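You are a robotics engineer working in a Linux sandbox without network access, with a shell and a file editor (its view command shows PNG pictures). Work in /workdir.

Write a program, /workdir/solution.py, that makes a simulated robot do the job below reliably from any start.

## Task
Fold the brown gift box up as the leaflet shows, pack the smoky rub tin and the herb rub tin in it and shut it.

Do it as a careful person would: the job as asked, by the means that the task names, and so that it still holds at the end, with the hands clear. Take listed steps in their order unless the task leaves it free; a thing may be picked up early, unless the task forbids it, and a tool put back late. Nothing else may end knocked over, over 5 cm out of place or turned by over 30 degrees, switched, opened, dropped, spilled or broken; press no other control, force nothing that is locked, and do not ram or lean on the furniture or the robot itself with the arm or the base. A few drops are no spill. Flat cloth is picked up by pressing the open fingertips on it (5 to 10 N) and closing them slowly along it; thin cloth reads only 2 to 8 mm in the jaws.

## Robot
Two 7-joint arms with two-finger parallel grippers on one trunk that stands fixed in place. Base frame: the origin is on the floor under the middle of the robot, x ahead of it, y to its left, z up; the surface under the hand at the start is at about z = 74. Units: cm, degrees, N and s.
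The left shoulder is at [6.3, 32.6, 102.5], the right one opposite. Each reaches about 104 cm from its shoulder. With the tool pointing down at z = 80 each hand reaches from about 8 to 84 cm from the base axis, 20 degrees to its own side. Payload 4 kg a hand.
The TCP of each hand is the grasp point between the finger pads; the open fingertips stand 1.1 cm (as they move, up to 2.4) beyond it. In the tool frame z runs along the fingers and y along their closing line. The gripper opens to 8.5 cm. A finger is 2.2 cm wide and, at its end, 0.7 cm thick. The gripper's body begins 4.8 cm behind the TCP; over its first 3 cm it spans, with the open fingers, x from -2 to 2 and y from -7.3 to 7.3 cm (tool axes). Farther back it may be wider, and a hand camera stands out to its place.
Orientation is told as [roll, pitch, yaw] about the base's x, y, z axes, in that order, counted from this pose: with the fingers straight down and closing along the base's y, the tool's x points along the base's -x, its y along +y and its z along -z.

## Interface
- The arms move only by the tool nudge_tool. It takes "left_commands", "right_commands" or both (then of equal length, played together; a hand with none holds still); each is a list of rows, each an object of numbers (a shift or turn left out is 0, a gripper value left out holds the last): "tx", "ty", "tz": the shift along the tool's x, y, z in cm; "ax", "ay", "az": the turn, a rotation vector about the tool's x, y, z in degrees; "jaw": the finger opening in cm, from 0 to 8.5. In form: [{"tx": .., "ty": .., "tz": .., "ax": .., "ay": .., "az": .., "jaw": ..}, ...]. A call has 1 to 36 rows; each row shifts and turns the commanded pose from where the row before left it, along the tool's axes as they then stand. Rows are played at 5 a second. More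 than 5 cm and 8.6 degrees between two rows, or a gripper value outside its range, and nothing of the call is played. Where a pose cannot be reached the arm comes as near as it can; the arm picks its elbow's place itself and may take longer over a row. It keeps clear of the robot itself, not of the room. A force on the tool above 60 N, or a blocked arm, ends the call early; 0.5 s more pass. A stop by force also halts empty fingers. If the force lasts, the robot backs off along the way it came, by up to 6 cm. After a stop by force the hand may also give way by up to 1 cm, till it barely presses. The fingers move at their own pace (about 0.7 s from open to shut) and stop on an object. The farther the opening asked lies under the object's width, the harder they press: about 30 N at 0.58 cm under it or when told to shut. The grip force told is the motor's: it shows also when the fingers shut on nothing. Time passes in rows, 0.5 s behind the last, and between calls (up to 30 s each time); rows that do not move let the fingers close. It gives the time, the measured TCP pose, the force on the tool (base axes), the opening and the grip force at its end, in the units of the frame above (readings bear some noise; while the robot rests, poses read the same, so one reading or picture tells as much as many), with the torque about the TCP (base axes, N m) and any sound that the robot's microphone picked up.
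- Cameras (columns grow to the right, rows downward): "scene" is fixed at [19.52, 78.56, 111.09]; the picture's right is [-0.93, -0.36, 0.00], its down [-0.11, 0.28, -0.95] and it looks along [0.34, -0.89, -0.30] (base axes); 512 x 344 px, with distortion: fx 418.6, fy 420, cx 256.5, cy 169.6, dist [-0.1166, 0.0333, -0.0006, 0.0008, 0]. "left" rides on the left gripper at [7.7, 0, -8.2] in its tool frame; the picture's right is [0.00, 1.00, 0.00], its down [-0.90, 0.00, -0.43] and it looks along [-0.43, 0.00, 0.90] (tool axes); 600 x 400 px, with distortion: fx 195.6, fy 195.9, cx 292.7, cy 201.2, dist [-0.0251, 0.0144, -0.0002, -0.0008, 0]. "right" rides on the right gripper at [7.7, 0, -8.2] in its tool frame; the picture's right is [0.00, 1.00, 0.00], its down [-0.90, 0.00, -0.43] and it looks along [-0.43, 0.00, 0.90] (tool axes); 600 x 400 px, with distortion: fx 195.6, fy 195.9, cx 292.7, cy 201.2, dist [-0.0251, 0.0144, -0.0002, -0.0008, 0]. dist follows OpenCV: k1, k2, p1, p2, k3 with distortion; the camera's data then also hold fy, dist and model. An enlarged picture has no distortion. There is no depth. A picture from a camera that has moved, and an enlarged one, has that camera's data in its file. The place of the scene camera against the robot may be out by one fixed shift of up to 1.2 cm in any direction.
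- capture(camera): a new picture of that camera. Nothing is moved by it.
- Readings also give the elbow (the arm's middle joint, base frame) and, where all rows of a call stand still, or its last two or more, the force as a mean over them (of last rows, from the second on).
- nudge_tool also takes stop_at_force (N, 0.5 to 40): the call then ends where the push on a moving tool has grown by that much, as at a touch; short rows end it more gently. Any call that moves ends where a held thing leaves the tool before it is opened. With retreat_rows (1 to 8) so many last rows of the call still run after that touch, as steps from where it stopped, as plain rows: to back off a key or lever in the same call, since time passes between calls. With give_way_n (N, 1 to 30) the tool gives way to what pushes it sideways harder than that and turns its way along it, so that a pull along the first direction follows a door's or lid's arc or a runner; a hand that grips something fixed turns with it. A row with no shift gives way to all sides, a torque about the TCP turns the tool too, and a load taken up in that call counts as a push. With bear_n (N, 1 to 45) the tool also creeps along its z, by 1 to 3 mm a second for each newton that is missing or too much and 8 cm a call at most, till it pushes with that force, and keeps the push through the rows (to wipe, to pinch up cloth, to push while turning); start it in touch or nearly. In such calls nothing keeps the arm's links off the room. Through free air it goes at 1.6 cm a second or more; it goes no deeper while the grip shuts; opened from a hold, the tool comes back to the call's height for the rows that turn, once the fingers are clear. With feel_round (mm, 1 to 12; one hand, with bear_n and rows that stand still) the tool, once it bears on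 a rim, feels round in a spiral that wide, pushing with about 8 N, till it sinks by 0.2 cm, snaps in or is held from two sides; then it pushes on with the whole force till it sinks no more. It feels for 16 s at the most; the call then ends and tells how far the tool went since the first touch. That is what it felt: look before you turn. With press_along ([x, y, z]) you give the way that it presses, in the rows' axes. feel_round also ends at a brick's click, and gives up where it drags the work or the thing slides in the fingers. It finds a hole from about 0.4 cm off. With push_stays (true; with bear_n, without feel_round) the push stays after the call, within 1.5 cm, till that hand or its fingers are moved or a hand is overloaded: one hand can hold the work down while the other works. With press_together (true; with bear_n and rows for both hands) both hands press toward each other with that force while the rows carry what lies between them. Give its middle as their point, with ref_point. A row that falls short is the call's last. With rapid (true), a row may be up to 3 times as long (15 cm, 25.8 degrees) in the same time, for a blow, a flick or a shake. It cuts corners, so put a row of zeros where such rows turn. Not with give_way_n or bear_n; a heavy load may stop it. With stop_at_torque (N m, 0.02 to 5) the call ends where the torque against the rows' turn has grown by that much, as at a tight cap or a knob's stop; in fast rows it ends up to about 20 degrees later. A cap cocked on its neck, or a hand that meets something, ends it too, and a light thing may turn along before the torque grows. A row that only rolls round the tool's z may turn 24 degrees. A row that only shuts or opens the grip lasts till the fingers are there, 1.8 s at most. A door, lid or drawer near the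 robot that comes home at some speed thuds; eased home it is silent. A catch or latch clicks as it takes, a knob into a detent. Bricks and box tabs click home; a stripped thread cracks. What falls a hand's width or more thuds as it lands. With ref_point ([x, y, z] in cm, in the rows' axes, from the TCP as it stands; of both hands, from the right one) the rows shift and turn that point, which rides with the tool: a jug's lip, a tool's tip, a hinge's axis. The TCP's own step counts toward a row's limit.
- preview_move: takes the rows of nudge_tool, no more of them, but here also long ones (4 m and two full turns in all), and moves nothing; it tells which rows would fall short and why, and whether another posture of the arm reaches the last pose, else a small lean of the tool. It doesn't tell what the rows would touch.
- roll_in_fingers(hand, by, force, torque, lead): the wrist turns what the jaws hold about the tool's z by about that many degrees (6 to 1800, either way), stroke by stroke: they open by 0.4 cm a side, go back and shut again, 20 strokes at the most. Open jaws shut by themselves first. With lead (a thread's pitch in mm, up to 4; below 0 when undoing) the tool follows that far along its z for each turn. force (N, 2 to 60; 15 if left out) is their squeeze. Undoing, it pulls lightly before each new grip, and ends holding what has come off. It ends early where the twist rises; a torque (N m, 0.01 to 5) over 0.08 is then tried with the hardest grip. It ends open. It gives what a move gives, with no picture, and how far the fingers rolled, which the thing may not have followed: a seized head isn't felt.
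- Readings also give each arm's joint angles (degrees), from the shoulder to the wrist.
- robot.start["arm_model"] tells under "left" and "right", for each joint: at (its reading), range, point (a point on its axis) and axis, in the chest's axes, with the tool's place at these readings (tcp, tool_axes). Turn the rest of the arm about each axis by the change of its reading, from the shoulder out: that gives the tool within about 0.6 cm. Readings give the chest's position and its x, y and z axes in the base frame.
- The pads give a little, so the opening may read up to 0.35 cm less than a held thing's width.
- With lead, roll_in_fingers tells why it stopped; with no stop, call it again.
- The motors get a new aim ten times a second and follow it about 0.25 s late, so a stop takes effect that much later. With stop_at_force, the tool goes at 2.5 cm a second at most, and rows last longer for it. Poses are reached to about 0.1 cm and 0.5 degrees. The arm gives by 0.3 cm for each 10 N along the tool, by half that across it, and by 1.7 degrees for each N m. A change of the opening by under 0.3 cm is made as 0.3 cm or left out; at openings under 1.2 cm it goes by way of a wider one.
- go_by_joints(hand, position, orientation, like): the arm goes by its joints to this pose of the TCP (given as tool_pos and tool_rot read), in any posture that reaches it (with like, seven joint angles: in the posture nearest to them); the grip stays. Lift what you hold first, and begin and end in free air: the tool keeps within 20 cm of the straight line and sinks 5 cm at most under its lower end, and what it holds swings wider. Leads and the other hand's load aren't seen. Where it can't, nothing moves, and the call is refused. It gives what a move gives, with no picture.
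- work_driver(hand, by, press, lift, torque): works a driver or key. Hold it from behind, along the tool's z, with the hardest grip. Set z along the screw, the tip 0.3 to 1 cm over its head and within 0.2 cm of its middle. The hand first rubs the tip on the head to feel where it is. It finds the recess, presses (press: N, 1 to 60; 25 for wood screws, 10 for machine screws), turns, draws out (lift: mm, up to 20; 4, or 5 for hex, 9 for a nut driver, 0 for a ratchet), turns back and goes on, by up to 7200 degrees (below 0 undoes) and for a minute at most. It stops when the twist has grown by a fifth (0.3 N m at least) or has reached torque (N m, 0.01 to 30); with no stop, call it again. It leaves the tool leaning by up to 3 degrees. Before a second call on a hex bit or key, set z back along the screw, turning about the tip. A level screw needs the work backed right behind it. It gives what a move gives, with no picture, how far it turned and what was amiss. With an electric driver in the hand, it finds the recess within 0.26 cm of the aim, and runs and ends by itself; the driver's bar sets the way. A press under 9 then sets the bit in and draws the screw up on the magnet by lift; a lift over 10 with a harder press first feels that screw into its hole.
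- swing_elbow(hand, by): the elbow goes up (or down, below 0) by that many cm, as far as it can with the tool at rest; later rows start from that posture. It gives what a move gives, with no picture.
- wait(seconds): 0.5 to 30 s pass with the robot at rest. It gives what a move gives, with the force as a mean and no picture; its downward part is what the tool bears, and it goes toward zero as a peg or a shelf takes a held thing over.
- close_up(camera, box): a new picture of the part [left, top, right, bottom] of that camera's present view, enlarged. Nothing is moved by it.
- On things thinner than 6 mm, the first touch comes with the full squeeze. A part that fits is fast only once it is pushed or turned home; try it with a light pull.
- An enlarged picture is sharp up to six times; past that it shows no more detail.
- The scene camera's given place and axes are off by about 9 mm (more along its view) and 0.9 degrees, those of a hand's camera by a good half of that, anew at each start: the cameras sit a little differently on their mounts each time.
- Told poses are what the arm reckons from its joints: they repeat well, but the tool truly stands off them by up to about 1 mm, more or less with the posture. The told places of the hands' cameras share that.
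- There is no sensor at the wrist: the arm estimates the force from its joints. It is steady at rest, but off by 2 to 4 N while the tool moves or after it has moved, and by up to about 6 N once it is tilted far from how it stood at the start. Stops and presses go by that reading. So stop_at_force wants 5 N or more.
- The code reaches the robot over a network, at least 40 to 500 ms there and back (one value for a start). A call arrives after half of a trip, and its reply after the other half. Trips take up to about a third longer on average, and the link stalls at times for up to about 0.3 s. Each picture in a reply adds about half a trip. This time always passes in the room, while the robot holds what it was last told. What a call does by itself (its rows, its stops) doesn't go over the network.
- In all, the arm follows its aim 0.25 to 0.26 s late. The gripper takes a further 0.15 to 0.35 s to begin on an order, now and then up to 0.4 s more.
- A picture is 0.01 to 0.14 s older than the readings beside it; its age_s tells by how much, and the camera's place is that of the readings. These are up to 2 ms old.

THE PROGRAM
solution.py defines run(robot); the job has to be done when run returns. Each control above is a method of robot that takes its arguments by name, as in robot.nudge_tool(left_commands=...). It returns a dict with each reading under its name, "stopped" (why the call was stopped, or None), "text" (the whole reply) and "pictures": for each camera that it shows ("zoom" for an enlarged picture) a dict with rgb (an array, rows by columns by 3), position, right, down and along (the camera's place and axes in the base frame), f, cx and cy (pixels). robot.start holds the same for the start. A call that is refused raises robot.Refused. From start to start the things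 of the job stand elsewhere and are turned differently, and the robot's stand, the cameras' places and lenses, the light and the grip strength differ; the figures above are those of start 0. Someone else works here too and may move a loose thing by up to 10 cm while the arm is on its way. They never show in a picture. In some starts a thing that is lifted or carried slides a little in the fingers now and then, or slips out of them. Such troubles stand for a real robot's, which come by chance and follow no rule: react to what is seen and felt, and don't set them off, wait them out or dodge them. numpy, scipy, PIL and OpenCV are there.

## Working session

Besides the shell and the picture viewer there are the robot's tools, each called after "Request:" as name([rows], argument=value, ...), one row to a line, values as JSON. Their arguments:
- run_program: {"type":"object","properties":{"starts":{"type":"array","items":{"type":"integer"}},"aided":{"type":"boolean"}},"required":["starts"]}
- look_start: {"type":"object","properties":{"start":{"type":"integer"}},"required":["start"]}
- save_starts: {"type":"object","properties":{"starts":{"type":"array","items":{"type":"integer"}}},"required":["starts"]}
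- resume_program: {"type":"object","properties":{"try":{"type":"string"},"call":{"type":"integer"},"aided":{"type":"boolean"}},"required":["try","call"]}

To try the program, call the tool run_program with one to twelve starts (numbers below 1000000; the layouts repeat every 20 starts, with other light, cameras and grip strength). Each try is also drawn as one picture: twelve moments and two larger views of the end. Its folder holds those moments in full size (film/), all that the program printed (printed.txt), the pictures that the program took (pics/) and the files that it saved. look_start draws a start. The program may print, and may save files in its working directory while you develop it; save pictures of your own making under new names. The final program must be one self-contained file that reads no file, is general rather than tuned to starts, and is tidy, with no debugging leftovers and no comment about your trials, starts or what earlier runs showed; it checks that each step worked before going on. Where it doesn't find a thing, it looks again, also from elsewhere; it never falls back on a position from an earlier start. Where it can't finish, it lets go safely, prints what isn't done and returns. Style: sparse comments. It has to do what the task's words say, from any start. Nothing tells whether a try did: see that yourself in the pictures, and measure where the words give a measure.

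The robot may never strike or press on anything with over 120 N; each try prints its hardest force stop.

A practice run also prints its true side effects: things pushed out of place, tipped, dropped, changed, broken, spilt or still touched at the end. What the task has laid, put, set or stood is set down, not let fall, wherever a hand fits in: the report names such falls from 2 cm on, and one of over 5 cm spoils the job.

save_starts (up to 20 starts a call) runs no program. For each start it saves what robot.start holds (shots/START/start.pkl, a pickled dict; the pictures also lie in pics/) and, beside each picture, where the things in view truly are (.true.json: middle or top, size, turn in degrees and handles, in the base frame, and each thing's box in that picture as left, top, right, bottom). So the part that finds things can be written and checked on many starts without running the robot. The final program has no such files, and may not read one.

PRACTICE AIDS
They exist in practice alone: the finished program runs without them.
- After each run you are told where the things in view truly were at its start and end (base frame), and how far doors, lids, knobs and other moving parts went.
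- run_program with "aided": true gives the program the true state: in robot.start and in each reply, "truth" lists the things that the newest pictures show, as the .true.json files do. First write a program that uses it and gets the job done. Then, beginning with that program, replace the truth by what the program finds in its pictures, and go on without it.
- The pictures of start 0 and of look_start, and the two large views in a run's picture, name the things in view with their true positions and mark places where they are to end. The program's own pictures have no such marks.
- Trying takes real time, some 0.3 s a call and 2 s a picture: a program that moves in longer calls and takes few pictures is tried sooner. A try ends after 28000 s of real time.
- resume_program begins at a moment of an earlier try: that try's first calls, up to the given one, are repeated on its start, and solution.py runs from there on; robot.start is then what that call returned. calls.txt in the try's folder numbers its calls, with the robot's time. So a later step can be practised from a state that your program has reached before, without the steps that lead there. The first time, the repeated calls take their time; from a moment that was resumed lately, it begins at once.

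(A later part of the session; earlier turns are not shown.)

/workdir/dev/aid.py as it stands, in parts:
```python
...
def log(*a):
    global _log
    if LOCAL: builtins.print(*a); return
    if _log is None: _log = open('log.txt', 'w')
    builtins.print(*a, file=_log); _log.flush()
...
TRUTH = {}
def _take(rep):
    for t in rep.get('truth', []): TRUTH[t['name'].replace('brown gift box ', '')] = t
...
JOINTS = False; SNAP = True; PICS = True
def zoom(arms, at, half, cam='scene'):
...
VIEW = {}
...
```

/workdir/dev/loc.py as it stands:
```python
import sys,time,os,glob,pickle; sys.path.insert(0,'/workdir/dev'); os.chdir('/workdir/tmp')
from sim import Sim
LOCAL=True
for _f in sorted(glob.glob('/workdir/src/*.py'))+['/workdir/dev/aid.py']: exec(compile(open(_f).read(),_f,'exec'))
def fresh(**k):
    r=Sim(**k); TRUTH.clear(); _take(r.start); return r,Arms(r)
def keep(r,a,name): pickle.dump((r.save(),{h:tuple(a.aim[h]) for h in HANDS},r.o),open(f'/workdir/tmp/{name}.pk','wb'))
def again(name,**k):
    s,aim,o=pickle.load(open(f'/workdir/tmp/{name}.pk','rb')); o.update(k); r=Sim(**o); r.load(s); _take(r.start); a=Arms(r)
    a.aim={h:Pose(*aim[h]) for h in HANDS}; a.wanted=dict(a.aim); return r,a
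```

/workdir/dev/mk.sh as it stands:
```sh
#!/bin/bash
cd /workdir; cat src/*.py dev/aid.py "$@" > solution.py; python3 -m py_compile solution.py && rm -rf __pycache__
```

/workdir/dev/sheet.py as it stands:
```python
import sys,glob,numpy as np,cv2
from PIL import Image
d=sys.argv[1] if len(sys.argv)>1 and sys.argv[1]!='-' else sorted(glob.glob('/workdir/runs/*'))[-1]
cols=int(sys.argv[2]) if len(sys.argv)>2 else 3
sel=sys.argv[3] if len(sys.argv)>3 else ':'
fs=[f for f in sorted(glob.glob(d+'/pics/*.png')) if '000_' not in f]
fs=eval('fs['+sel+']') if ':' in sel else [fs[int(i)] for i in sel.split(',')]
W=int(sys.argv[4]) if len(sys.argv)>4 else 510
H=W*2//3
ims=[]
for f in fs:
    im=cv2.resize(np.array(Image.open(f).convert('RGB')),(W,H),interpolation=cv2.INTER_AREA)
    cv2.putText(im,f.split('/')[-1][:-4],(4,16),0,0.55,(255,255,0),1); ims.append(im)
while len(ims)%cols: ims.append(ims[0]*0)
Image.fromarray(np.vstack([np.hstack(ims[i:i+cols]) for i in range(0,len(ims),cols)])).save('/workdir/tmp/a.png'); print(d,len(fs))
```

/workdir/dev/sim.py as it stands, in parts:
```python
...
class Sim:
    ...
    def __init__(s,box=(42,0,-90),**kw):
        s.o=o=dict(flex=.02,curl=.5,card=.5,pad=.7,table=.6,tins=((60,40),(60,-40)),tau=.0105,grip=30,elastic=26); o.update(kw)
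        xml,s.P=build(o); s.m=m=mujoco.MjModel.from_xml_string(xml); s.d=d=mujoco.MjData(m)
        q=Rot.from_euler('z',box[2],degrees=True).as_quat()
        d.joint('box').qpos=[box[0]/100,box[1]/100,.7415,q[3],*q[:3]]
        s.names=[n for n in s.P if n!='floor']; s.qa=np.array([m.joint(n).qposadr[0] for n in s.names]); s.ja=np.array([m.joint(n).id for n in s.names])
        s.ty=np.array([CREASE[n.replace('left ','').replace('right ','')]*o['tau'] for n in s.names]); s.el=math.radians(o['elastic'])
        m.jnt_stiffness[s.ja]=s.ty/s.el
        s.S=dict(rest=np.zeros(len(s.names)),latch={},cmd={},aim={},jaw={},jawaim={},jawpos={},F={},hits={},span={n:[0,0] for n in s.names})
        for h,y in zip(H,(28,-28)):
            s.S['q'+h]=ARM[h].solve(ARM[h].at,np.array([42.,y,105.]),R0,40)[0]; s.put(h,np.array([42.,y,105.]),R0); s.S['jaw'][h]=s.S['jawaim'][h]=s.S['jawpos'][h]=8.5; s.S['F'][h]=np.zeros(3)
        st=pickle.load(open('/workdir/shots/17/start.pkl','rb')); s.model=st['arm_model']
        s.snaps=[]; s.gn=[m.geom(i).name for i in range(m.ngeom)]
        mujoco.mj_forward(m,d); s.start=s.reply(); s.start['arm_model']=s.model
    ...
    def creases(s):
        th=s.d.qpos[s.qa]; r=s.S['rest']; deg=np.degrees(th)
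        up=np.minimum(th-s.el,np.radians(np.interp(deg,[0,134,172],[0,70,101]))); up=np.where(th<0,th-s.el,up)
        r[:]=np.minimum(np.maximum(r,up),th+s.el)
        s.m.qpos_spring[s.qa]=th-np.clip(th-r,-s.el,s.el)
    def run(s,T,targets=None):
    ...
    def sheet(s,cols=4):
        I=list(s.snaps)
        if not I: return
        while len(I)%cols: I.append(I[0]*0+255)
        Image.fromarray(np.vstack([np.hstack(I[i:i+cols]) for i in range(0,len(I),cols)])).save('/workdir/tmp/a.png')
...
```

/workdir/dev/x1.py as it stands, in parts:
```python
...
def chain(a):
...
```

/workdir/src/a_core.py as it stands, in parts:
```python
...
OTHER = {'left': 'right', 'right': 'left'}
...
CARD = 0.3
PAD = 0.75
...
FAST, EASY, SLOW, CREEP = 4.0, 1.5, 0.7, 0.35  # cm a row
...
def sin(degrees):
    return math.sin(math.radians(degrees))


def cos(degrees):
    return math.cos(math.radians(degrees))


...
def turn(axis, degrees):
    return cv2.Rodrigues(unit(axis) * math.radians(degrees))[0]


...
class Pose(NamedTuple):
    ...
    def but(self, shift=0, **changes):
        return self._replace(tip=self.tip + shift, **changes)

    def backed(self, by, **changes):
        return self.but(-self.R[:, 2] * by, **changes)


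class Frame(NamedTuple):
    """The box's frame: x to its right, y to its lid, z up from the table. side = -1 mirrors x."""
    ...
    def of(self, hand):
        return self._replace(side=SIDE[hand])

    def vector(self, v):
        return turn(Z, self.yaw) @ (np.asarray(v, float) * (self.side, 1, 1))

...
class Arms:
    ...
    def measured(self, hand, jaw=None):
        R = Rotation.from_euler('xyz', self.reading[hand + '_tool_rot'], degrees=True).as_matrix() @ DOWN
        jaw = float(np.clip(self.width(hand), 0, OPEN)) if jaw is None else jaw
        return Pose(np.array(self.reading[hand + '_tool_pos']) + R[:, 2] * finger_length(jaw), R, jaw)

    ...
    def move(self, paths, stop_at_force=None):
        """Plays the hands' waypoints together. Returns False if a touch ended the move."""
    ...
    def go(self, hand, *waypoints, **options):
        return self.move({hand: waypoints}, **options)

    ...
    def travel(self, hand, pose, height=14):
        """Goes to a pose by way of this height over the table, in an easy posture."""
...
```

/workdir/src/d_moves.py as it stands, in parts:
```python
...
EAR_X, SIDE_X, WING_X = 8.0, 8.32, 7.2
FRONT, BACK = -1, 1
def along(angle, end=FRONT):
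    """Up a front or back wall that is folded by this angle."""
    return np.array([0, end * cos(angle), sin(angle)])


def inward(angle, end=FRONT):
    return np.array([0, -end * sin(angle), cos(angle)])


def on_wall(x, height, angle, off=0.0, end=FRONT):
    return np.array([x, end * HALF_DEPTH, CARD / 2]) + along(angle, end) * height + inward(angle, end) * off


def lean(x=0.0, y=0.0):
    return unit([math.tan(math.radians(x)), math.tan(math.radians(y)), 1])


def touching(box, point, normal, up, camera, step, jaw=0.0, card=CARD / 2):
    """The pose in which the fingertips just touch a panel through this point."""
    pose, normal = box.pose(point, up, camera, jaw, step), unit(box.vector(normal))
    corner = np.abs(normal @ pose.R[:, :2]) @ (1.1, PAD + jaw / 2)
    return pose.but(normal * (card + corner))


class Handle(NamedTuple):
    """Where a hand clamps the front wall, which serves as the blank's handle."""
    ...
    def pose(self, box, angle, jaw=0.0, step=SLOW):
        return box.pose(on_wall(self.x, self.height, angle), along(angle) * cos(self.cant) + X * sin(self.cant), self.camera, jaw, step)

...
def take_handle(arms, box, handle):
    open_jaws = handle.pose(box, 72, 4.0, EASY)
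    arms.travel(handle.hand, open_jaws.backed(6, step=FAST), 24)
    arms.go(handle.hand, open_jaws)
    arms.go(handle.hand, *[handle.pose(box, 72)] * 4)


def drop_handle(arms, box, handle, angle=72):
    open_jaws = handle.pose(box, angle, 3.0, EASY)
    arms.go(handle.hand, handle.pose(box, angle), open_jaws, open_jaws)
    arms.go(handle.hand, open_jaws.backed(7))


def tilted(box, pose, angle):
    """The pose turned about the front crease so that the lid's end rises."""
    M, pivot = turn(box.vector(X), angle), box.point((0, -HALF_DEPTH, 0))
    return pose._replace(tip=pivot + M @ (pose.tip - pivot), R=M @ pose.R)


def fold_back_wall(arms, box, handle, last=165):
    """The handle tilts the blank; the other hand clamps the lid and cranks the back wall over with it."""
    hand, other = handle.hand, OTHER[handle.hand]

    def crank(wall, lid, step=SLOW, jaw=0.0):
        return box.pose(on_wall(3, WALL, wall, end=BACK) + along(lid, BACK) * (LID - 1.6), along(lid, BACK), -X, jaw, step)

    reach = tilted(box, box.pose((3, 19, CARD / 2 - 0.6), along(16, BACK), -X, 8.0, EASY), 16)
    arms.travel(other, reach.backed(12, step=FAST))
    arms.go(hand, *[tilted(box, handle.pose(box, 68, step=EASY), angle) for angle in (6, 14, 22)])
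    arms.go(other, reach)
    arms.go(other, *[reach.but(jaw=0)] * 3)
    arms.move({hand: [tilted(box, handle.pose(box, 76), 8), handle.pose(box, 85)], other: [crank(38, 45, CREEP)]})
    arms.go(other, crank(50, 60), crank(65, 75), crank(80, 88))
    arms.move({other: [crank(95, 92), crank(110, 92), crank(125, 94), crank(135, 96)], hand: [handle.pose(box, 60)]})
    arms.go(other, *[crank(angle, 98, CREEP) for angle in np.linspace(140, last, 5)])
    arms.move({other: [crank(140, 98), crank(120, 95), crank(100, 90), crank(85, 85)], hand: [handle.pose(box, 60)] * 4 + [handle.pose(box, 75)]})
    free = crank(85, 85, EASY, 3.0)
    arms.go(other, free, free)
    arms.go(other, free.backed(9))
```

View /workdir/runs/028_start17/film.png

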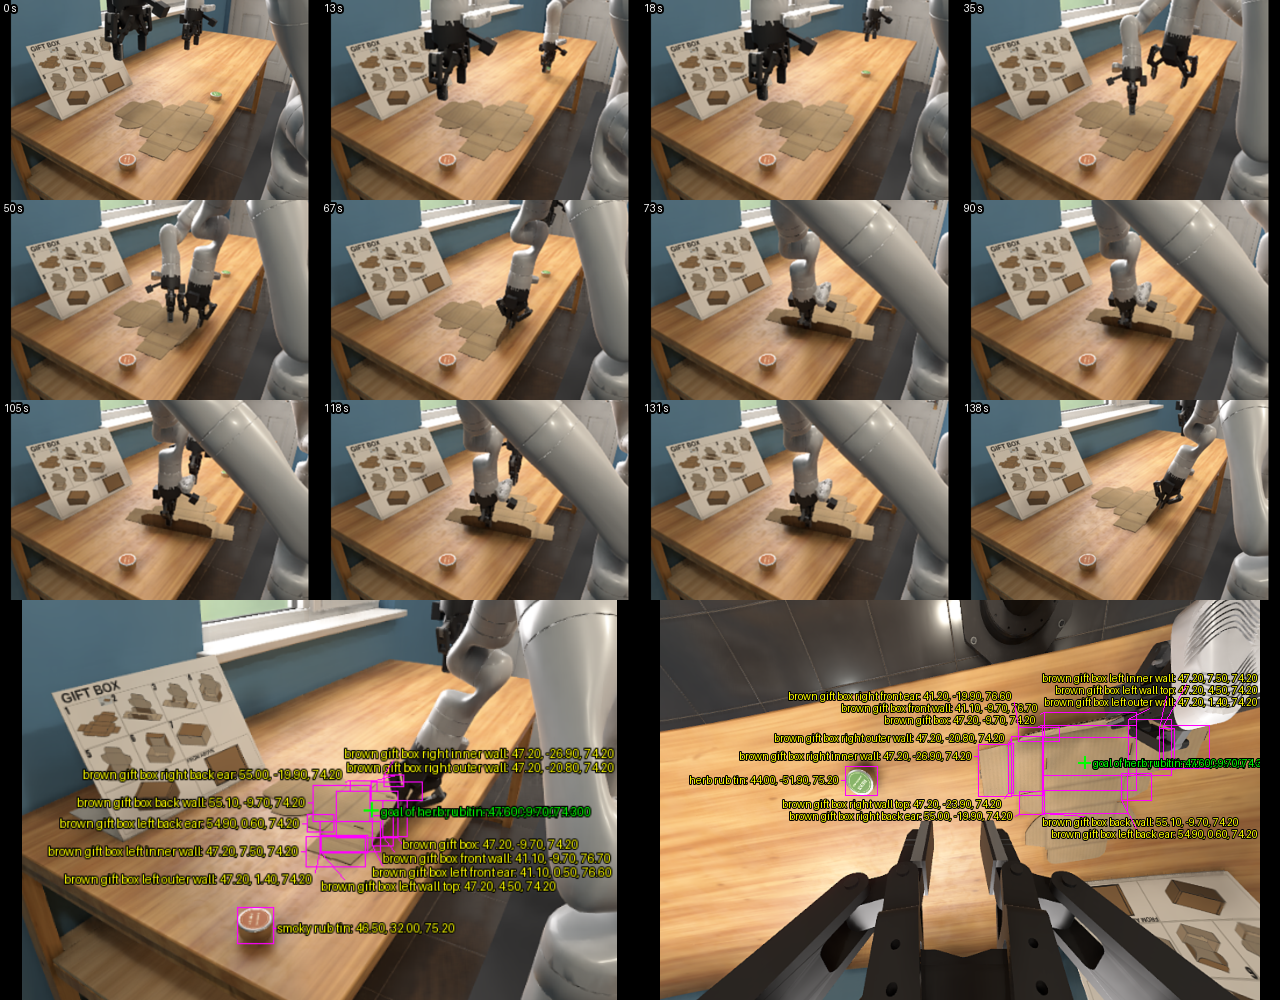

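```bash
cd /workdir && cat > dev/x4.py <<'EOF'
def tuck(a):
    t = TRUTH.get('tuck flap'); log('   tuck', t and t['centre'], 'lid', TRUTH.get('lid', {}).get('centre'), 'BW', TRUTH.get('back wall', {}).get('centre'))
def run(robot):
    global JOINTS
    _take(robot.start); a = Arms(robot); JOINTS = False
    log([k for k in robot.start]); log(robot.start['truth'])
    P1 = Frame(44, 4, 192); H = Handle('left', X, -2.5)
    a.aim['left'] = a.wanted['left'] = a.measured('left', 0.0); a.jaw['left'] = 0.0
    for z in (3, 7):
        a.go('left', H.pose(P1, 70, step=EASY).but(Z * z)); tuck(a)
    for ang in (55, 40, 30):
        a.go('left', H.pose(P1, ang, step=EASY).but(Z * 7)); tuck(a)
    zoom(a, (0, 5, 8), 22)
    for z in (4, 2, 0.3):
        a.go('left', H.pose(P1, 30, step=EASY).but(Z * z)); tuck(a)
    zoom(a, (0, 5, 8), 22)
    a.go('left', H.pose(P1, 55, step=EASY)); tuck(a)
    a.go('left', *[H.pose(P1, 55, 3.0)] * 3); tuck(a)
    log(a.reading['text'])
EOF
dev/mk.sh dev/x4.py
```

```text
(no output)
```

Request:
resume_program(try="028_start17", call=30, aided=true)

```text
start 17: the program ran to its end; ended at 97 s after 13 calls; force stops 0; side effects: none; picture: runs/029_start17/film.png
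truly, at the start (base frame, cm): brown gift box middle [43.9, 5.0, 74.1], turned -88.0 degrees; smoky rub tin middle [46.5, 32.0, 75.2], turned -59.0 degrees; brown gift box inside top [44.3, 5.0, 74.3], turned -88.0 degrees; herb rub tin middle [39.4, -22.8, 75.2], turned -53.0 degrees; brown gift box right inner wall middle [44.4, -12.2, 74.1], turned to -0.0 degrees (shut 90.0, open 0.0); brown gift box right wall top middle [44.3, -9.2, 74.1], turned to -0.0 degrees (shut 90.0, open 0.0); brown gift box right back ear middle [51.9, -5.0, 74.1], turned to 0.0 degrees (shut 90.0, open 0.0); brown gift box right outer wall middle [44.2, -6.1, 74.1], turned to -0.0 degrees (shut 90.0, open 0.0); brown gift box right lid wing middle [59.8, -3.7, 74.1], turned to 0.0 degrees (shut 90.0, open 0.0); brown gift box right front ear middle [36.4, -5.5, 74.1], turned to -0.0 degrees (shut 90.0, open 0.0); brown gift box back wall middle [51.8, 5.2, 74.1], turned to -0.0 degrees (shut 90.0, open 0.0); brown gift box left inner wall middle [43.3, 22.2, 74.1], turned to -0.0 degrees (shut 90.0, open 0.0); brown gift box left wall top middle [43.4, 19.2, 74.1], turned to -0.0 degrees (shut 90.0, open 0.0); brown gift box lid middle [59.5, 5.5, 74.1], turned to -0.0 degrees (shut 90.0, open 0.0); brown gift box left outer wall middle [43.5, 16.1, 74.1], turned to -0.0 degrees (shut 90.0, open 0.0); brown gift box left back ear middle [51.3, 15.5, 74.1], turned to 0.0 degrees (shut 90.0, open 0.0)
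truly, at the end (base frame, cm): brown gift box middle [44.3, 3.8, 74.2], turned -169.0 degrees; smoky rub tin middle [46.5, 32.0, 75.2], turned -59.0 degrees; brown gift box inside top [44.4, 3.4, 74.3], turned -169.0 degrees; herb rub tin middle [44.0, -51.9, 75.2], turned -53.0 degrees; brown gift box front wall middle [43.0, 10.4, 76.4], turned to 54.7 degrees (shut 90.0, open 0.0); brown gift box left front ear middle [53.0, 12.4, 76.3], turned to -0.1 degrees (shut 90.0, open 0.0); brown gift box left outer wall middle [55.2, 6.0, 74.2], turned to 0.9 degrees (shut 90.0, open 0.0); brown gift box right front ear middle [33.0, 8.3, 76.3], turned to -0.1 degrees (shut 90.0, open 0.0); brown gift box left wall top middle [58.2, 6.6, 74.2], turned to -0.0 degrees (shut 90.0, open 0.0); brown gift box right outer wall middle [33.4, 1.6, 74.2], turned to 0.4 degrees (shut 90.0, open 0.0); brown gift box back wall middle [45.9, -3.9, 74.2], turned to -0.1 degrees (shut 90.0, open 0.0); brown gift box left inner wall middle [61.1, 7.2, 74.3], turned to -0.0 degrees (shut 90.0, open 0.0); brown gift box left back ear middle [55.9, -1.8, 74.2], turned to 0.3 degrees (shut 90.0, open 0.0); brown gift box right wall top middle [30.4, 1.0, 74.2], turned to -0.0 degrees (shut 90.0, open 0.0); brown gift box right back ear middle [35.8, -5.8, 74.2], turned to 0.2 degrees (shut 90.0, open 0.0); brown gift box right inner wall middle [27.5, 0.4, 74.2], turned to -0.0 degrees (shut 90.0, open 0.0)
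truly, parts that move: brown gift box right inner wall turns from 90 (shut) to 0 (open) degrees: -0 at the start, -0 to -0 on the way, -0 at the end; brown gift box right wall top turns from 90 (shut) to 0 (open) degrees: -0 at the start, -0 to -0 on the way, -0 at the end; brown gift box right back ear turns from 90 (shut) to 0 (open) degrees: 0 at the start, 0 to 0.2 on the way, 0.2 at the end; brown gift box right outer wall turns from 90 (shut) to 0 (open) degrees: -0 at the start, -0 to 0.5 on the way, 0.4 at the end; brown gift box right lid wing turns from 90 (shut) to 0 (open) degrees: 0 at the start, 0 to 0 on the way, 0 at the end; brown gift box right front ear turns from 90 (shut) to 0 (open) degrees: -0 at the start, -0.1 to -0 on the way, -0.1 at the end; brown gift box back wall turns from 90 (shut) to 0 (open) degrees: -0 at the start, -0.1 to 0.4 on the way, -0.1 at the end; brown gift box left inner wall turns from 90 (shut) to 0 (open) degrees: -0 at the start, -0 to -0 on the way, -0 at the end
```

```bash
cd /workdir && cat runs/029_start17/log.txt | cut -c1-1200; python3 dev/sheet.py - 2
```

```text
['stopped', 'text', 't', 'left_tool_pos', 'left_tool_rot', 'left_ft_force', 'left_mean force', 'left_moment', 'left_grip_width', 'left_grasp_force', 'left_joint angles', 'left_elbow', 'right_tool_pos', 'right_tool_rot', 'right_ft_force', 'right_mean force', 'right_moment', 'right_grip_width', 'right_grasp_force', 'right_joint angles', 'right_elbow', "left joints allow a turn about the tool's z of", 'chest position', 'chest axes', 'truth', 'pictures', 'arm_model']
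[{'name': 'brown gift box', 'centre': [44.2, 3.9, 74.2], 'size': [16.6, 10.3, 0.3], 'yaw': -168.0, 'tilt': 0, 'foot_top_z': [74.0, 74.3]}, {'name': 'smoky rub tin', 'centre': [46.5, 32.0, 75.2], 'size': [5.1, 5.1, 2.4], 'yaw': -59.0, 'tilt': 0, 'foot_top_z': [74.0, 76.4]}, {'name': 'brown gift box inside', 'top': [44.3, 3.5, 74.3], 'size': [12.2, 7.6], 'yaw': -168.0}, {'name': 'herb rub tin', 'centre': [44.0, -51.9, 75.2], 'size': [5.1, 5.1, 2.4], 'yaw': -53.0, 'tilt': 0, 'foot_top_z': [74.0, 76.4]}, {'name': 'brown gift box front wall', 'centre': [42.9, 9.9, 76.7], 'moves': 'turns', 'axis': [0.98, 0.21, 0.0], 'pivot': [43.1, 8.9, 74.2], 'now': 69.7, 'shut_open': [90.0, 0.0]}, {'name': 'brown gift box left front ear', 'centre': [52.9, 12.0, 76.6], 'handles': [[54.6, 12.2, 76.2]], 'moves': 'turns', 'axis': [0.07, -0.34, -0.94], 'pivot': [50.7, 11.6, 76.8], 'now': -0.1, 'shut_open': [90.0, 0.0]}, {'name': 'brown gift box left outer wall', 'centre': [55.1, 6.3, 74.2], 'moves': 'turns', 'axis': [0.21, -0.98, 0.0], 'pivot': [52.4, 5.7, 74.2], 'now': 0.1, 'shut_open': [90.0, 0.0]}, {'name': 'brown gift box right front ear', 'centre': [33.0, 7.7, 76.6], 'handles': [[31.3, 7.2, 76.2]], 'mo
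run1 t84.0 FW=66 box(44.2,4.1,2.0) -168 t5 L:F-2,2,0 w0.28 g31 e0.3 
   tuck None lid None BW [45.8, -3.7, 75.5]
run2 t85.3 FW=58 box(44.2,4.2,5.3) -168 t13 L:F-1,1,-1 w0.28 g30 e0.3 
   tuck None lid None BW [45.7, -3.4, 77.8]
run3 t86.4 FW=43 box(44.2,4.1,5.3) -169 t13 L:F0,-1,1 w0.28 g31 e0.3 
   tuck None lid None BW [45.7, -3.5, 77.8]
run4 t87.5 FW=37 box(44.3,3.8,6.1) -168 t4 L:F-4,1,-1 w0.28 g31 e0.3 
   tuck None lid None BW [45.9, -3.9, 79.8]
run5 t88.6 FW=36 box(44.2,3.9,7.0) -169 t5 L:F-2,0,0 w0.28 g31 e0.3 
   tuck None lid None BW [45.8, -3.9, 82.0]
run6 t90.1 FW=36 box(44.3,3.9,4.0) -169 t5 L:F-2,0,2 w0.28 g32 e0.3 
   tuck None lid None BW [45.9, -3.9, 78.9]
run7 t91.2 FW=36 box(44.2,3.9,1.9) -169 t5 L:F-2,-1,1 w0.28 g31 e0.4 
   tuck None lid None BW [45.7, -3.8, 76.8]
run8 t92.2 FW=35 box(44.2,3.8,0.4) -169 t5 L:F-1,0,5 w0.32 g31 e0.2 
   tuck None lid None BW [45.8, -3.9, 75.3]
run9 t94.0 FW=54 box(44.3,3.8,0.0) -169 t0 L:F-3,3,14 w0.32 g31 e0.3 
   tuck None lid None BW [45.8, -4.0, 74.2]
run10 t97.0 FW=55 box(44.3,3.8,0.0) -169 t0 L:F-2,0,1 w3.0 g0 e0.3 
   tuck None lid None BW [45.9, -3.9, 74.2]
t: 97.0
left_tool_pos: [44.88, 11.9, 77.25]
left_tool_rot: [-34.5, 0.6, 11.7]
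left_ft_force: [-1.6, 0.1, 1.4]
left_mean force: [-1.56, -0.03, 1.43]
left_moment: [0.14, -0.2, 0.28]
left_grip_width: 3.0
left_grasp_force: 0.1
left_joint angles: [-26.8, 56.1, -48.5, 122.7, 54.3, 6.1, 112.0]
left_elbow: [36.6, 49.29, 126.38]
right_tool_pos: [42.01, -34.03, 102.41]
right_tool_rot: [-0.2, -0.1, -10.0]
right_ft_force: [-0.2, 0.0, -1.7]
right_mean force: [-0.15, 0.07, -1.74]
right_moment: [0.1, 0.11, 0.03]
right_grip_width: 0.0
right_grasp_force: 24.8
right_joint angles: [-36.1, 12.5, -41.9, 100.1, 9.1, 70.6, 161.9]
right_elbow: [12.59, -38.7, 143.6]
left joints allow a turn about the tool's z of: [90.0, -360.0]
chest position: [0.01, -0.01, 102.46]
chest axes: [[1.0, 0.0, 0.0], [0.0, 1.0, 0.0], [0.0, 0.0, 1.0]]
/workdir/runs/029_start17 3
```

View /workdir/tmp/a.png

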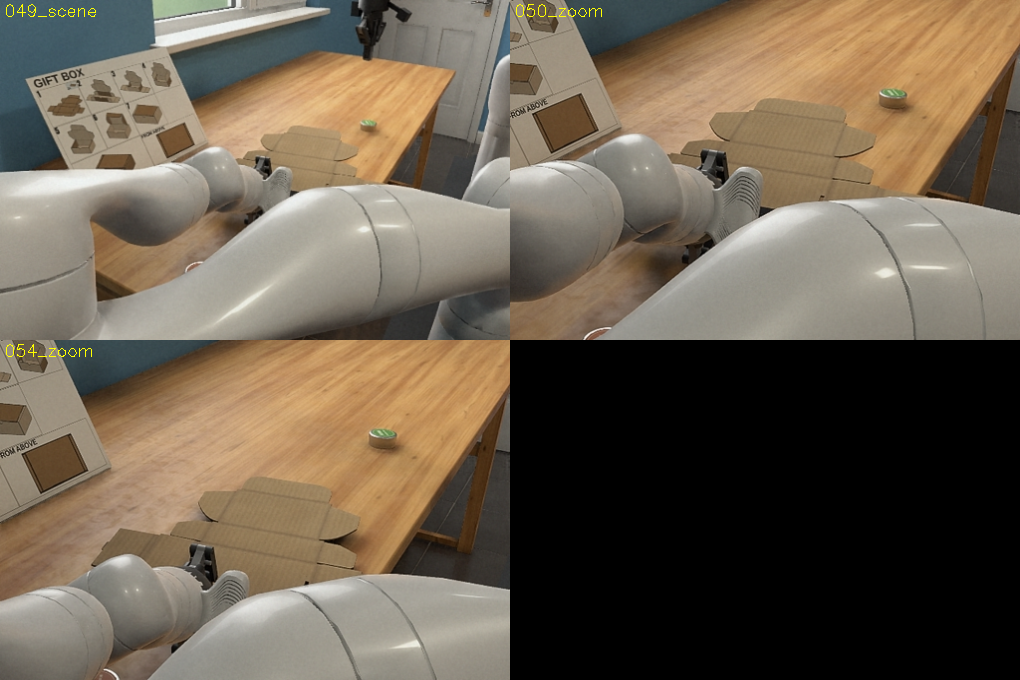

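```bash
cd /workdir
python3 - <<'EOF'
s=open('dev/sim.py').read()
s=s.replace("tau=.0105,grip=30,elastic=26","tau=.0029,grip=30,elastic=26")
s=s.replace("""        up=np.minimum(th-s.el,np.radians(np.interp(deg,[0,134,172],[0,70,101]))); up=np.where(th<0,th-s.el,up)
        r[:]=np.minimum(np.maximum(r,up),th+s.el)
        s.m.qpos_spring[s.qa]=th-np.clip(th-r,-s.el,s.el)""","""        up=np.radians(np.interp(deg,[-180,13,134,150,172],[-180,0,67,81,101])); up=np.where(deg<13,th-math.radians(13)-np.maximum(r,0)*9,up)
        r[:]=np.minimum(np.maximum(r,up),th+np.radians(30)+np.maximum(0,-th)*.45)
        s.m.qpos_spring[s.qa]=r""")
open('dev/sim.py','w').write(s)
s=open('src/d_moves.py').read()
a=s.index("    reach = tilted(box, box.pose((3, 19")
b=s.index("    arms.go(other, crank(50, 60)")
s=s[:a]+"""    offer = lambda angle, lift: handle.pose(box, angle, step=EASY).but(Z * lift)
    reach = box.pose((3, 18.5, 7.6), along(20, BACK), -X, 8.0, EASY)
    arms.travel(other, reach.backed(12, step=FAST))
    arms.go(hand, offer(55, 2), offer(40, 4), offer(26, 5))
    arms.go(other, reach)
    arms.go(other, *[reach.but(jaw=0)] * 3)
    arms.move({hand: [offer(45, 3), offer(65, 1), offer(80, 0)], other: [crank(38, 45, SLOW)]})
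"""+s[b:]
a=s.index("def tilted"); b=s.index("def fold_back_wall")
s=s[:a]+s[b:]
open('src/d_moves.py','w').write(s)
EOF
cat > tmp/t5.py <<'EOF'
exec(open('/workdir/dev/loc.py').read()); exec(open('/workdir/dev/x1.py').read())
r,a=fresh(box=(44,5,272),tins=((50,32),(34,-50)))
VIEW.update({k: (((90,0),), dict(at=(0, 5, 8), half=24)) for k in ('fold_back_wall',)})
handle,F=chain(a); r.sheet(4); keep(r,a,'p2')
EOF
time python3 tmp/t5.py | cut -c1-220 | tail -34
```

```text
lift_front_wall6 t23.8 FW=82 box(44.4,5.0,0.0) -89 t0 L:F8,0,3 w0.26 g30 e0.3 R:F1,0,32 w0.58 g24 e1.3 
       Rpad:floor=11 Lpad2:FW=28 Lpad:FW=14
lift_front_wall7 t25.3 FW=83 box(44.1,5.1,0.0) -88 t0 L:F0,0,3 w0.24 g30 e0.1 R:F0,0,-1 w0.24 g30 e0.1 
       Rpad:floor=11 Lpad:FW=11 Lpad2:FW=26
carry1 t33.2 FW=69 box(44.1,3.9,0.0) -168 t0 L:F0,0,2 w0.24 g30 e0.1 
       Lpad:FW=11 Lpad2:FW=20
overfold1 t38.9 FW=70 box(44.1,4.0,0.0) -168 t0 L:F0,0,1 w0.24 g30 e0.1 
       Lpad:FW=10 Lpad2:FW=20
overfold2 t40.6 FW=66 box(44.1,4.0,0.0) -168 t0 L:F0,0,0 w1.26 g5 e0.0 
       Lpad:FW=9 Lpad2:FW=18
overfold3 t42.5 FW=70 box(44.1,4.0,0.0) -168 t0 L:F0,0,1 w0.24 g30 e0.0 
       Lpad2:FW=19 Lpad:FW=9
fold_back_wall1 t46.5 FW=39 BW=-10 L=-6 ROW=-3 LOW=-3 box(44.1,4.1,6.1) -168 t13 L:F0,0,0 w0.24 g30 e0.0 R:F0,0,0 w7.94 g3 e0.0 
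       Lpad:FW=11 Lpad2:FW=20
fold_back_wall2 t48.6 FW=40 BW=-10 L=-5 ROW=-3 LOW=-3 box(44.2,4.1,6.1) -167 t14 L:F0,0,0 w0.24 g30 e0.0 R:F0,0,0 w7.94 g3 e0.0 
       Lpad:FW=11 Lpad2:FW=20
fold_back_wall3 t50.1 FW=26 L=18 ROW=-3 LOW=-3 box(44.2,3.9,4.9) -167 t0 L:F0,-2,-1 w0.24 g30 e0.1 R:F0,2,0 w0.28 g30 e0.1 
       Lpad:FW=11 Lpad2:FW=20 Rspring:TF=0 Rpad:lid=10 Rpad2:lid=9 Rpad2:TF=10
fold_back_wall4 t52.2 FW=83 BW=28 L=14 box(44.2,4.0,0.4) -168 t4 L:F1,1,2 w0.24 g30 e0.1 R:F-2,0,0 w0.27 g30 e0.1 
       Lpad:FW=9 Lpad2:FW=19 Rpad:lid=7 Rpad2:lid=9 Rpad2:TF=8
fold_back_wall5 t56.5 FW=82 BW=75 L=12 ROW=-2 box(44.1,4.1,0.3) -168 t2 L:F1,2,2 w0.25 g30 e0.1 R:F-1,-2,0 w0.28 g30 e0.1 
       Lpad:FW=8 Lpad2:FW=20 Rpad:lid=6 Rpad2:lid=8 Rpad2:TF=7
fold_back_wall6 t59.4 FW=60 BW=128 L=-29 TF=-2 box(44.1,4.1,0.1) -168 t1 L:F1,2,1 w0.26 g30 e0.1 R:F-2,-3,2 w0.28 g30 e0.2 
       Lpad:FW=9 Lpad2:FW=16 Rpad:lid=7 Rpad2:lid=8 Rpad2:TF=8
fold_back_wall7 t62.1 FW=60 BW=156 L=-56 RBE=-72 LBE=-72 box(44.2,4.1,0.0) -168 t0 L:F0,1,-1 w0.26 g30 e0.1 R:F-4,-1,7 w0.27 g30 e0.3 
       Lpad:FW=9 Lpad2:FW=13 Rpad:lid=9 Rpad2:lid=9 Rpad2:TF=8
fold_back_wall8 t66.0 FW=77 BW=84 ROW=-2 RBE=-10 LBE=-10 box(44.2,4.0,0.3) -168 t2 L:F0,0,0 w0.25 g30 e0.0 R:F0,0,-1 w0.27 g30 e0.0 
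       Lpad:FW=7 Lpad2:FW=12 Rpad:lid=7 Rpad2:lid=8 Rpad2:TF=8
fold_back_wall9 t66.9 FW=75 BW=85 RBE=-10 LBE=-10 box(44.2,4.0,0.0) -168 t0 L:F0,0,0 w0.26 g30 e0.0 R:F0,0,0 w2.82 g8 e0.0 
       Lpad:FW=7 Lpad2:FW=12 Rpad:lid=6 Rpad2:lid=7 Rpad2:TF=7
fold_back_wall10 t68.6 FW=75 BW=85 RBE=-10 LBE=-10 box(44.2,4.0,0.0) -168 t0 L:F0,0,0 w0.26 g30 e0.0 
       Lpad:FW=6 Lpad2:FW=11
carry1 t77.1 FW=70 BW=85 RBE=-10 LBE=-10 box(47.0,-9.8,0.0) -90 t0 L:F0,0,0 w0.25 g30 e0.0 
       Lpad:FW=7 Lpad2:FW=12
real	0m13.278s
user	0m13.318s
sys	0m0.063s
```

View /workdir/tmp/a.png

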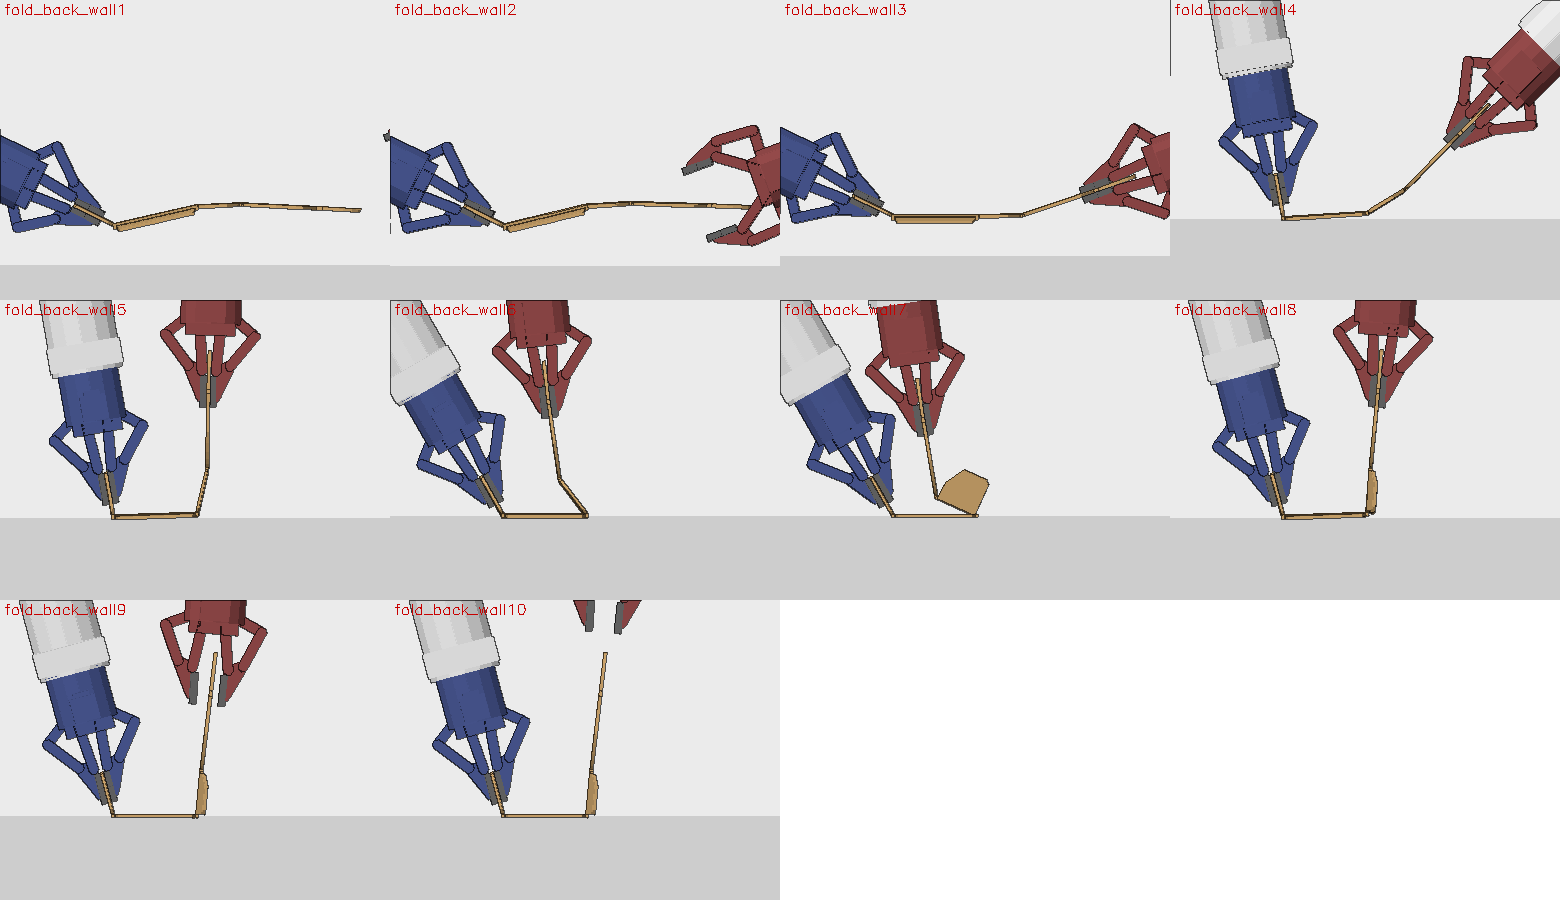

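```bash
cd /workdir && python3 - <<'EOF'
s=open('src/d_moves.py').read()
s=s.replace("reach = box.pose((3, 18.5, 7.6)","reach = box.pose((3, 18.8, 8.0)").replace("offer(26, 5))","offer(28, 5))")
open('src/d_moves.py','w').write(s)
EOF
cat > src/e_sides.py <<'EOF'


def side_holder(hand):
    """The handle that leans away from the side at which this hand works."""
    return Handle(OTHER[hand], X, -3.0, 2.2, -30)


def fold_ear(arms, hand, box, end, wall, start=-10, last=160):
    def finger(angle, step=EASY, gap=0.0):
        point = on_wall(EAR_X + 3.4 * cos(angle), 2.5, wall, 3.4 * sin(angle), end)
        normal = X * sin(angle) - inward(wall, end) * cos(angle)
        up = lean(np.interp(angle, [60, 150], [45, 30]), end * np.interp(angle, [0, 90, 150], [20, 0, -15 if end == BACK else -5]))
        return touching(box, point + normal * gap, normal, up, -Y, step)

    first = finger(start - 12, gap=1.0)
    arms.travel(hand, first.backed(9, step=FAST), 10)
    arms.go(hand, first, *[finger(angle, EASY if angle < 100 else SLOW) for angle in (*range(start, last, 20), last)])
    arms.go(hand, *[finger(angle) for angle in range(last - 20, 60, -20)], finger(70, gap=1.0), finger(70, FAST, 1.0).backed(8))


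def raise_side(arms, hand, box, handle, y=-0.5):
    """The handle tips the blank so that a finger gets under the side flap, which then lifts it."""
    def prop(x, z, step):
        return box.pose((x, y, z), lean(50, -8), -Y, 0, step)

    def finger(reach, angle, tilt=50, step=EASY):
        point = (SIDE_X + reach * cos(angle), y, CARD / 2 + reach * sin(angle))
        return touching(box, point, (sin(angle), 0, -cos(angle)), lean(tilt, -12), -Y, step)

    level = handle.pose(box, 60)
    M, pivot = turn(box.vector(Y) * box.side, -6), box.point((-14, 0, 0))
    tipped = level._replace(tip=pivot + M @ (level.tip - pivot) + Z * 0.7, R=M @ level.R)
    arms.move({handle.hand: [level, tipped], hand: [prop(25, 8, FAST), prop(23, 1.1, EASY)]})
    arms.go(hand, prop(18.5, 1.1, SLOW))
    arms.go(handle.hand, level, handle.pose(box, 90).but(-Z * 0.5))
    arms.go(hand, finger(9, 20), finger(7.5, 40), finger(5.5, 60), finger(4.5, 75, step=SLOW), finger(4.5, 93, 45, SLOW), finger(8.5, 91, 40))


def roll_inner_wall(arms, hand, box, y=-0.5):
    """One finger keeps the outer wall up while the other one rolls the inner wall over and in."""
    def roll(angle, step=SLOW, gap=0.1, reach=3.4):
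        strip = min(90, angle * 0.78)
        hinge = np.array([SIDE_X - 0.69 * sin(strip), y, 5.66 + 0.69 * cos(strip)])
        normal = np.array([cos(angle), 0, sin(angle)])
        point = hinge + reach * np.array([-sin(angle), 0, cos(angle)]) + normal * CARD / 2
        tilt = np.interp(angle, [0, 90, 180], [35, 25, 0])
        across = np.array([cos(tilt), 0, -sin(tilt)])
        point = point + across * PAD * (across @ normal > 0)
        jaw = max(0, (SIDE_X + CARD / 2 + gap - point[0]) / cos(tilt)) if angle >= 90 else np.interp(angle, [0, 90], [2, 4.9])
        up = np.array([sin(tilt), 0, cos(tilt)]) * cos(12) - Y * sin(12)
        return box.pose(point + across * jaw / 2, up, np.cross(across, up), jaw, step)

    end = roll(180, CREEP, 0)
    arms.go(hand, roll(0, EASY), *[roll(angle) for angle in range(15, 91, 15)])
    arms.go(hand, *[roll(angle, CREEP) for angle in range(100, 141, 10)])
    arms.go(hand, *[roll(angle, CREEP) for angle in range(150, 181, 10)], *[end.but(jaw=0)] * 3)
    arms.go(hand, end.but(-Z * 1.8, jaw=0))
    arms.go(hand, end.but(-Z * 0.6, jaw=0), *[end.but(-Z * 0.6, jaw=3)] * 2)
    arms.go(hand, end.but(Z, jaw=3, step=EASY), end.but(jaw=3).backed(9, step=FAST))


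def fold_side(arms, hand, box, back=84):
    box, handle = box.of(hand), side_holder(hand)
    take_handle(arms, box, handle)
    arms.go(handle.hand, handle.pose(box, 90).but(-Z * 0.5))
    fold_ear(arms, hand, box, BACK, back)
    fold_ear(arms, hand, box, FRONT, 90)
    raise_side(arms, hand, box, handle)
    roll_inner_wall(arms, hand, box)
    drop_handle(arms, box, handle, 88)
EOF
cat > tmp/t6.py <<'EOF'
exec(open('/workdir/dev/loc.py').read()); exec(open('/workdir/dev/x1.py').read())
r,a=again('p2'); P2=Frame(47,-10,270)
VIEW.update({k: (((0,8),), dict(at=(7, 0, 7), half=16)) for k in ('raise_side','roll_inner_wall')})
VIEW.update({k: (((60,50),), dict(at=(5, 0, 5), half=16)) for k in ('fold_ear1','fold_ear3')})
drop_handle(a,P2,Handle('left',X,-2.5))
fold_side(a,'right',P2); keep(r,a,'s1'); r.sheet(4)
EOF
time python3 tmp/t6.py | cut -c1-200 | tail -40
```

```text
drop_handle2 t79.7 FW=55 BW=85 RBE=-10 LBE=-10 box(47.4,-9.8,0.0) -90 t0 L:F0,0,0 w2.81 g5 e0.0 
       
take_handle1 t84.6 FW=55 BW=85 RBE=-10 LBE=-10 box(47.4,-9.8,0.0) -90 t0 L:F0,0,0 w3.86 g2 e0.0 
       
take_handle2 t86.7 FW=71 BW=85 RBE=-10 LBE=-10 box(47.1,-9.7,0.0) -90 t0 L:F1,0,3 w0.25 g30 e0.1 
       Lpad2:FW=15 Lpad:FW=10
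fold_side1 t88.0 FW=90 BW=85 RBE=-10 LBE=-10 box(47.1,-9.7,0.0) -90 t0 L:F0,-1,13 w0.25 g30 e0.6 
       Lpad:FW=8 Lpad2:FW=15
fold_ear1 t95.2 FW=89 BW=71 L=-3 RBE=144 LBE=-10 box(47.1,-9.7,0.0) -90 t0 L:F1,1,5 w0.26 g30 e0.2 R:F-1,-1,0 w0.22 g30 e0.0 
       Lpad:FW=10 Lpad2:FW=13 R-LIMIT7=174 Rpad:RBE=2
fold_ear2 t97.3 FW=89 BW=85 RBE=76 LBE=-10 box(47.1,-9.7,0.0) -90 t0 L:F1,1,4 w0.25 g30 e0.2 R:F0,0,0 w0.32 g30 e0.1 
       R-LIMIT7=173 Lpad:FW=9 Lpad2:FW=13 Rpad:RBE=1
fold_ear3 t104.4 FW=90 BW=85 RFE=155 RBE=76 LBE=-10 box(47.0,-9.7,0.0) -90 t0 L:F-1,1,1 w0.25 g30 e0.1 R:F1,-1,0 w0.39 g30 e0.1 
       Lpad:FW=7 Lpad2:FW=12 Rpad:RFE=4
fold_ear4 t106.5 FW=90 BW=85 RFE=86 RBE=76 LBE=-10 box(47.0,-9.7,0.0) -90 t0 L:F0,0,1 w0.26 g30 e0.1 R:F0,0,0 w0.14 g30 e0.1 
       Lpad:FW=8 Lpad2:FW=14 Rpad:RFE=2
raise_side1 t109.0 FW=52 BW=84 L=-2 ROW=-3 RFE=86 RBE=76 LOW=2 LBE=-10 box(46.8,-9.6,1.8) -90 t9 L:F0,0,0 w0.25 g30 e0.0 R:F0,0,0 w0.51 g11 e0.0 
       Lpad:FW=7 Lpad2:FW=12
raise_side2 t110.9 FW=51 BW=83 L=-3 ROW=3 RWT=3 RIW=3 RFE=86 RBE=76 LOW=2 LBE=-10 box(46.8,-9.2,1.4) -88 t10 L:F0,1,0 w0.25 g30 e0.0 R:F0,-1,0 w0.3 g30 e0.0 
       Lpad:FW=9 Lpad2:FW=14
raise_side3 t113.4 FW=90 BW=85 ROW=10 RWT=8 RIW=7 RFE=86 RBE=76 LBE=-10 box(47.0,-9.7,0.0) -90 t0 L:F0,1,1 w0.26 g30 e0.0 R:F0,0,0 w0.63 g29 e0.0 
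       Lpad:FW=11 Lpad2:FW=16 Rfollower:RIW=2
raise_side4 t117.1 FW=90 BW=84 ROW=73 RWT=23 RIW=16 RFE=89 RBE=87 LBE=-10 box(47.0,-9.7,0.0) -90 t0 L:F0,1,0 w0.25 g30 e0.0 R:F0,0,0 w0.48 g30 e0.0 
       Lpad:FW=6 Lpad2:FW=11 Rfollower:RIW=1 Rpad:RIW=1 Rcoupler:RIW=0 Rpad:RWT=2 Rpad:ROW=3
roll_inner_wall1 t120.2 FW=90 BW=84 ROW=90 RWT=56 RIW=42 RFE=90 RBE=90 LBE=-10 box(47.0,-9.7,0.0) -90 t0 L:F0,0,0 w0.25 g30 e0.0 R:F0,0,1 w4.61 g2 e0.0 
       Lpad:FW=6 Lpad2:FW=11 Rpad:RIW=1 Rpad:RWT=2
roll_inner_wall2 t122.7 FW=90 BW=85 ROW=86 RWT=64 RIW=82 RFE=89 RBE=89 LBE=-10 box(47.0,-9.7,0.0) -90 t0 L:F0,-1,0 w0.26 g30 e0.0 R:F0,2,1 w3.22 g1 e0.1 
       Lpad:FW=6 Lpad2:FW=11 Rpad:RIW=2 R-LIMIT7=175 Rpad:ROW=3
roll_inner_wall3 t124.8 FW=90 BW=85 ROW=89 RWT=75 RIW=106 RFE=90 RBE=90 LBE=-10 box(47.0,-9.8,0.0) -90 t0 L:F0,-3,0 w0.25 g30 e0.1 R:F0,3,0 w0.88 g30 e0.1 
       R-LIMIT7=175 Lpad:FW=8 Lpad2:FW=13 Rpad:RIW=5 Rpad2:RIW=13 Rpad:ROW=8 Rpad2:ROW=24
roll_inner_wall4 t126.5 FW=90 BW=86 ROW=89 RWT=102 RIW=79 RFE=90 RBE=90 LBE=-10 box(47.0,-9.8,0.0) -90 t0 L:F0,-2,0 w0.25 g30 e0.1 R:F1,2,28 w0.87 g30 e1.2 click
       R-LIMIT7=174 Lpad:FW=6 Lpad2:FW=12 Rpad:ROW=9 Rpad2:ROW=24 Rpad:RIW=12 Rpad2:RIW=22
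roll_inner_wall5 t129.9 FW=90 BW=86 ROW=89 RWT=92 RIW=87 RFE=90 RBE=90 LBE=-10 box(47.0,-9.8,0.0) -90 t0 L:F0,0,0 w0.26 g30 e0.0 R:F0,0,0 w2.83 g6 e0.0 
       R-LIMIT7=174 Lpad:FW=8 Lpad2:FW=13 Rpad:ROW=8 Rpad2:ROW=29 Rpad:RIW=12 Rpad2:RIW=23
roll_inner_wall6 t131.2 FW=90 BW=86 ROW=89 RWT=92 RIW=87 RFE=90 RBE=90 LBE=-10 box(47.0,-9.8,0.0) -90 t0 L:F0,0,0 w0.26 g30 e0.0 R:F0,0,-1 w2.82 g5 e0.1 
       R-LIMIT7=175 Lpad:FW=7 Lpad2:FW=12
drop_handle1 t132.3 FW=83 BW=86 ROW=89 RWT=91 RIW=87 RFE=90 RBE=90 LBE=-10 box(47.1,-9.8,0.0) -90 t0 L:F0,0,0 w2.82 g8 e0.0 R:F0,0,0 w2.83 g3 e0.0 
       Lpad:FW=6 Lpad2:FW=11
drop_handle2 t133.8 FW=83 BW=86 ROW=89 RWT=91 RIW=88 RFE=90 RBE=90 LBE=-10 box(47.1,-9.8,0.0) -90 t0 L:F0,0,0 w2.81 g5 e0.0 R:F0,0,0 w2.84 g2 e0.0 
       
real	0m9.315s
user	0m9.402s
sys	0m0.067s
```

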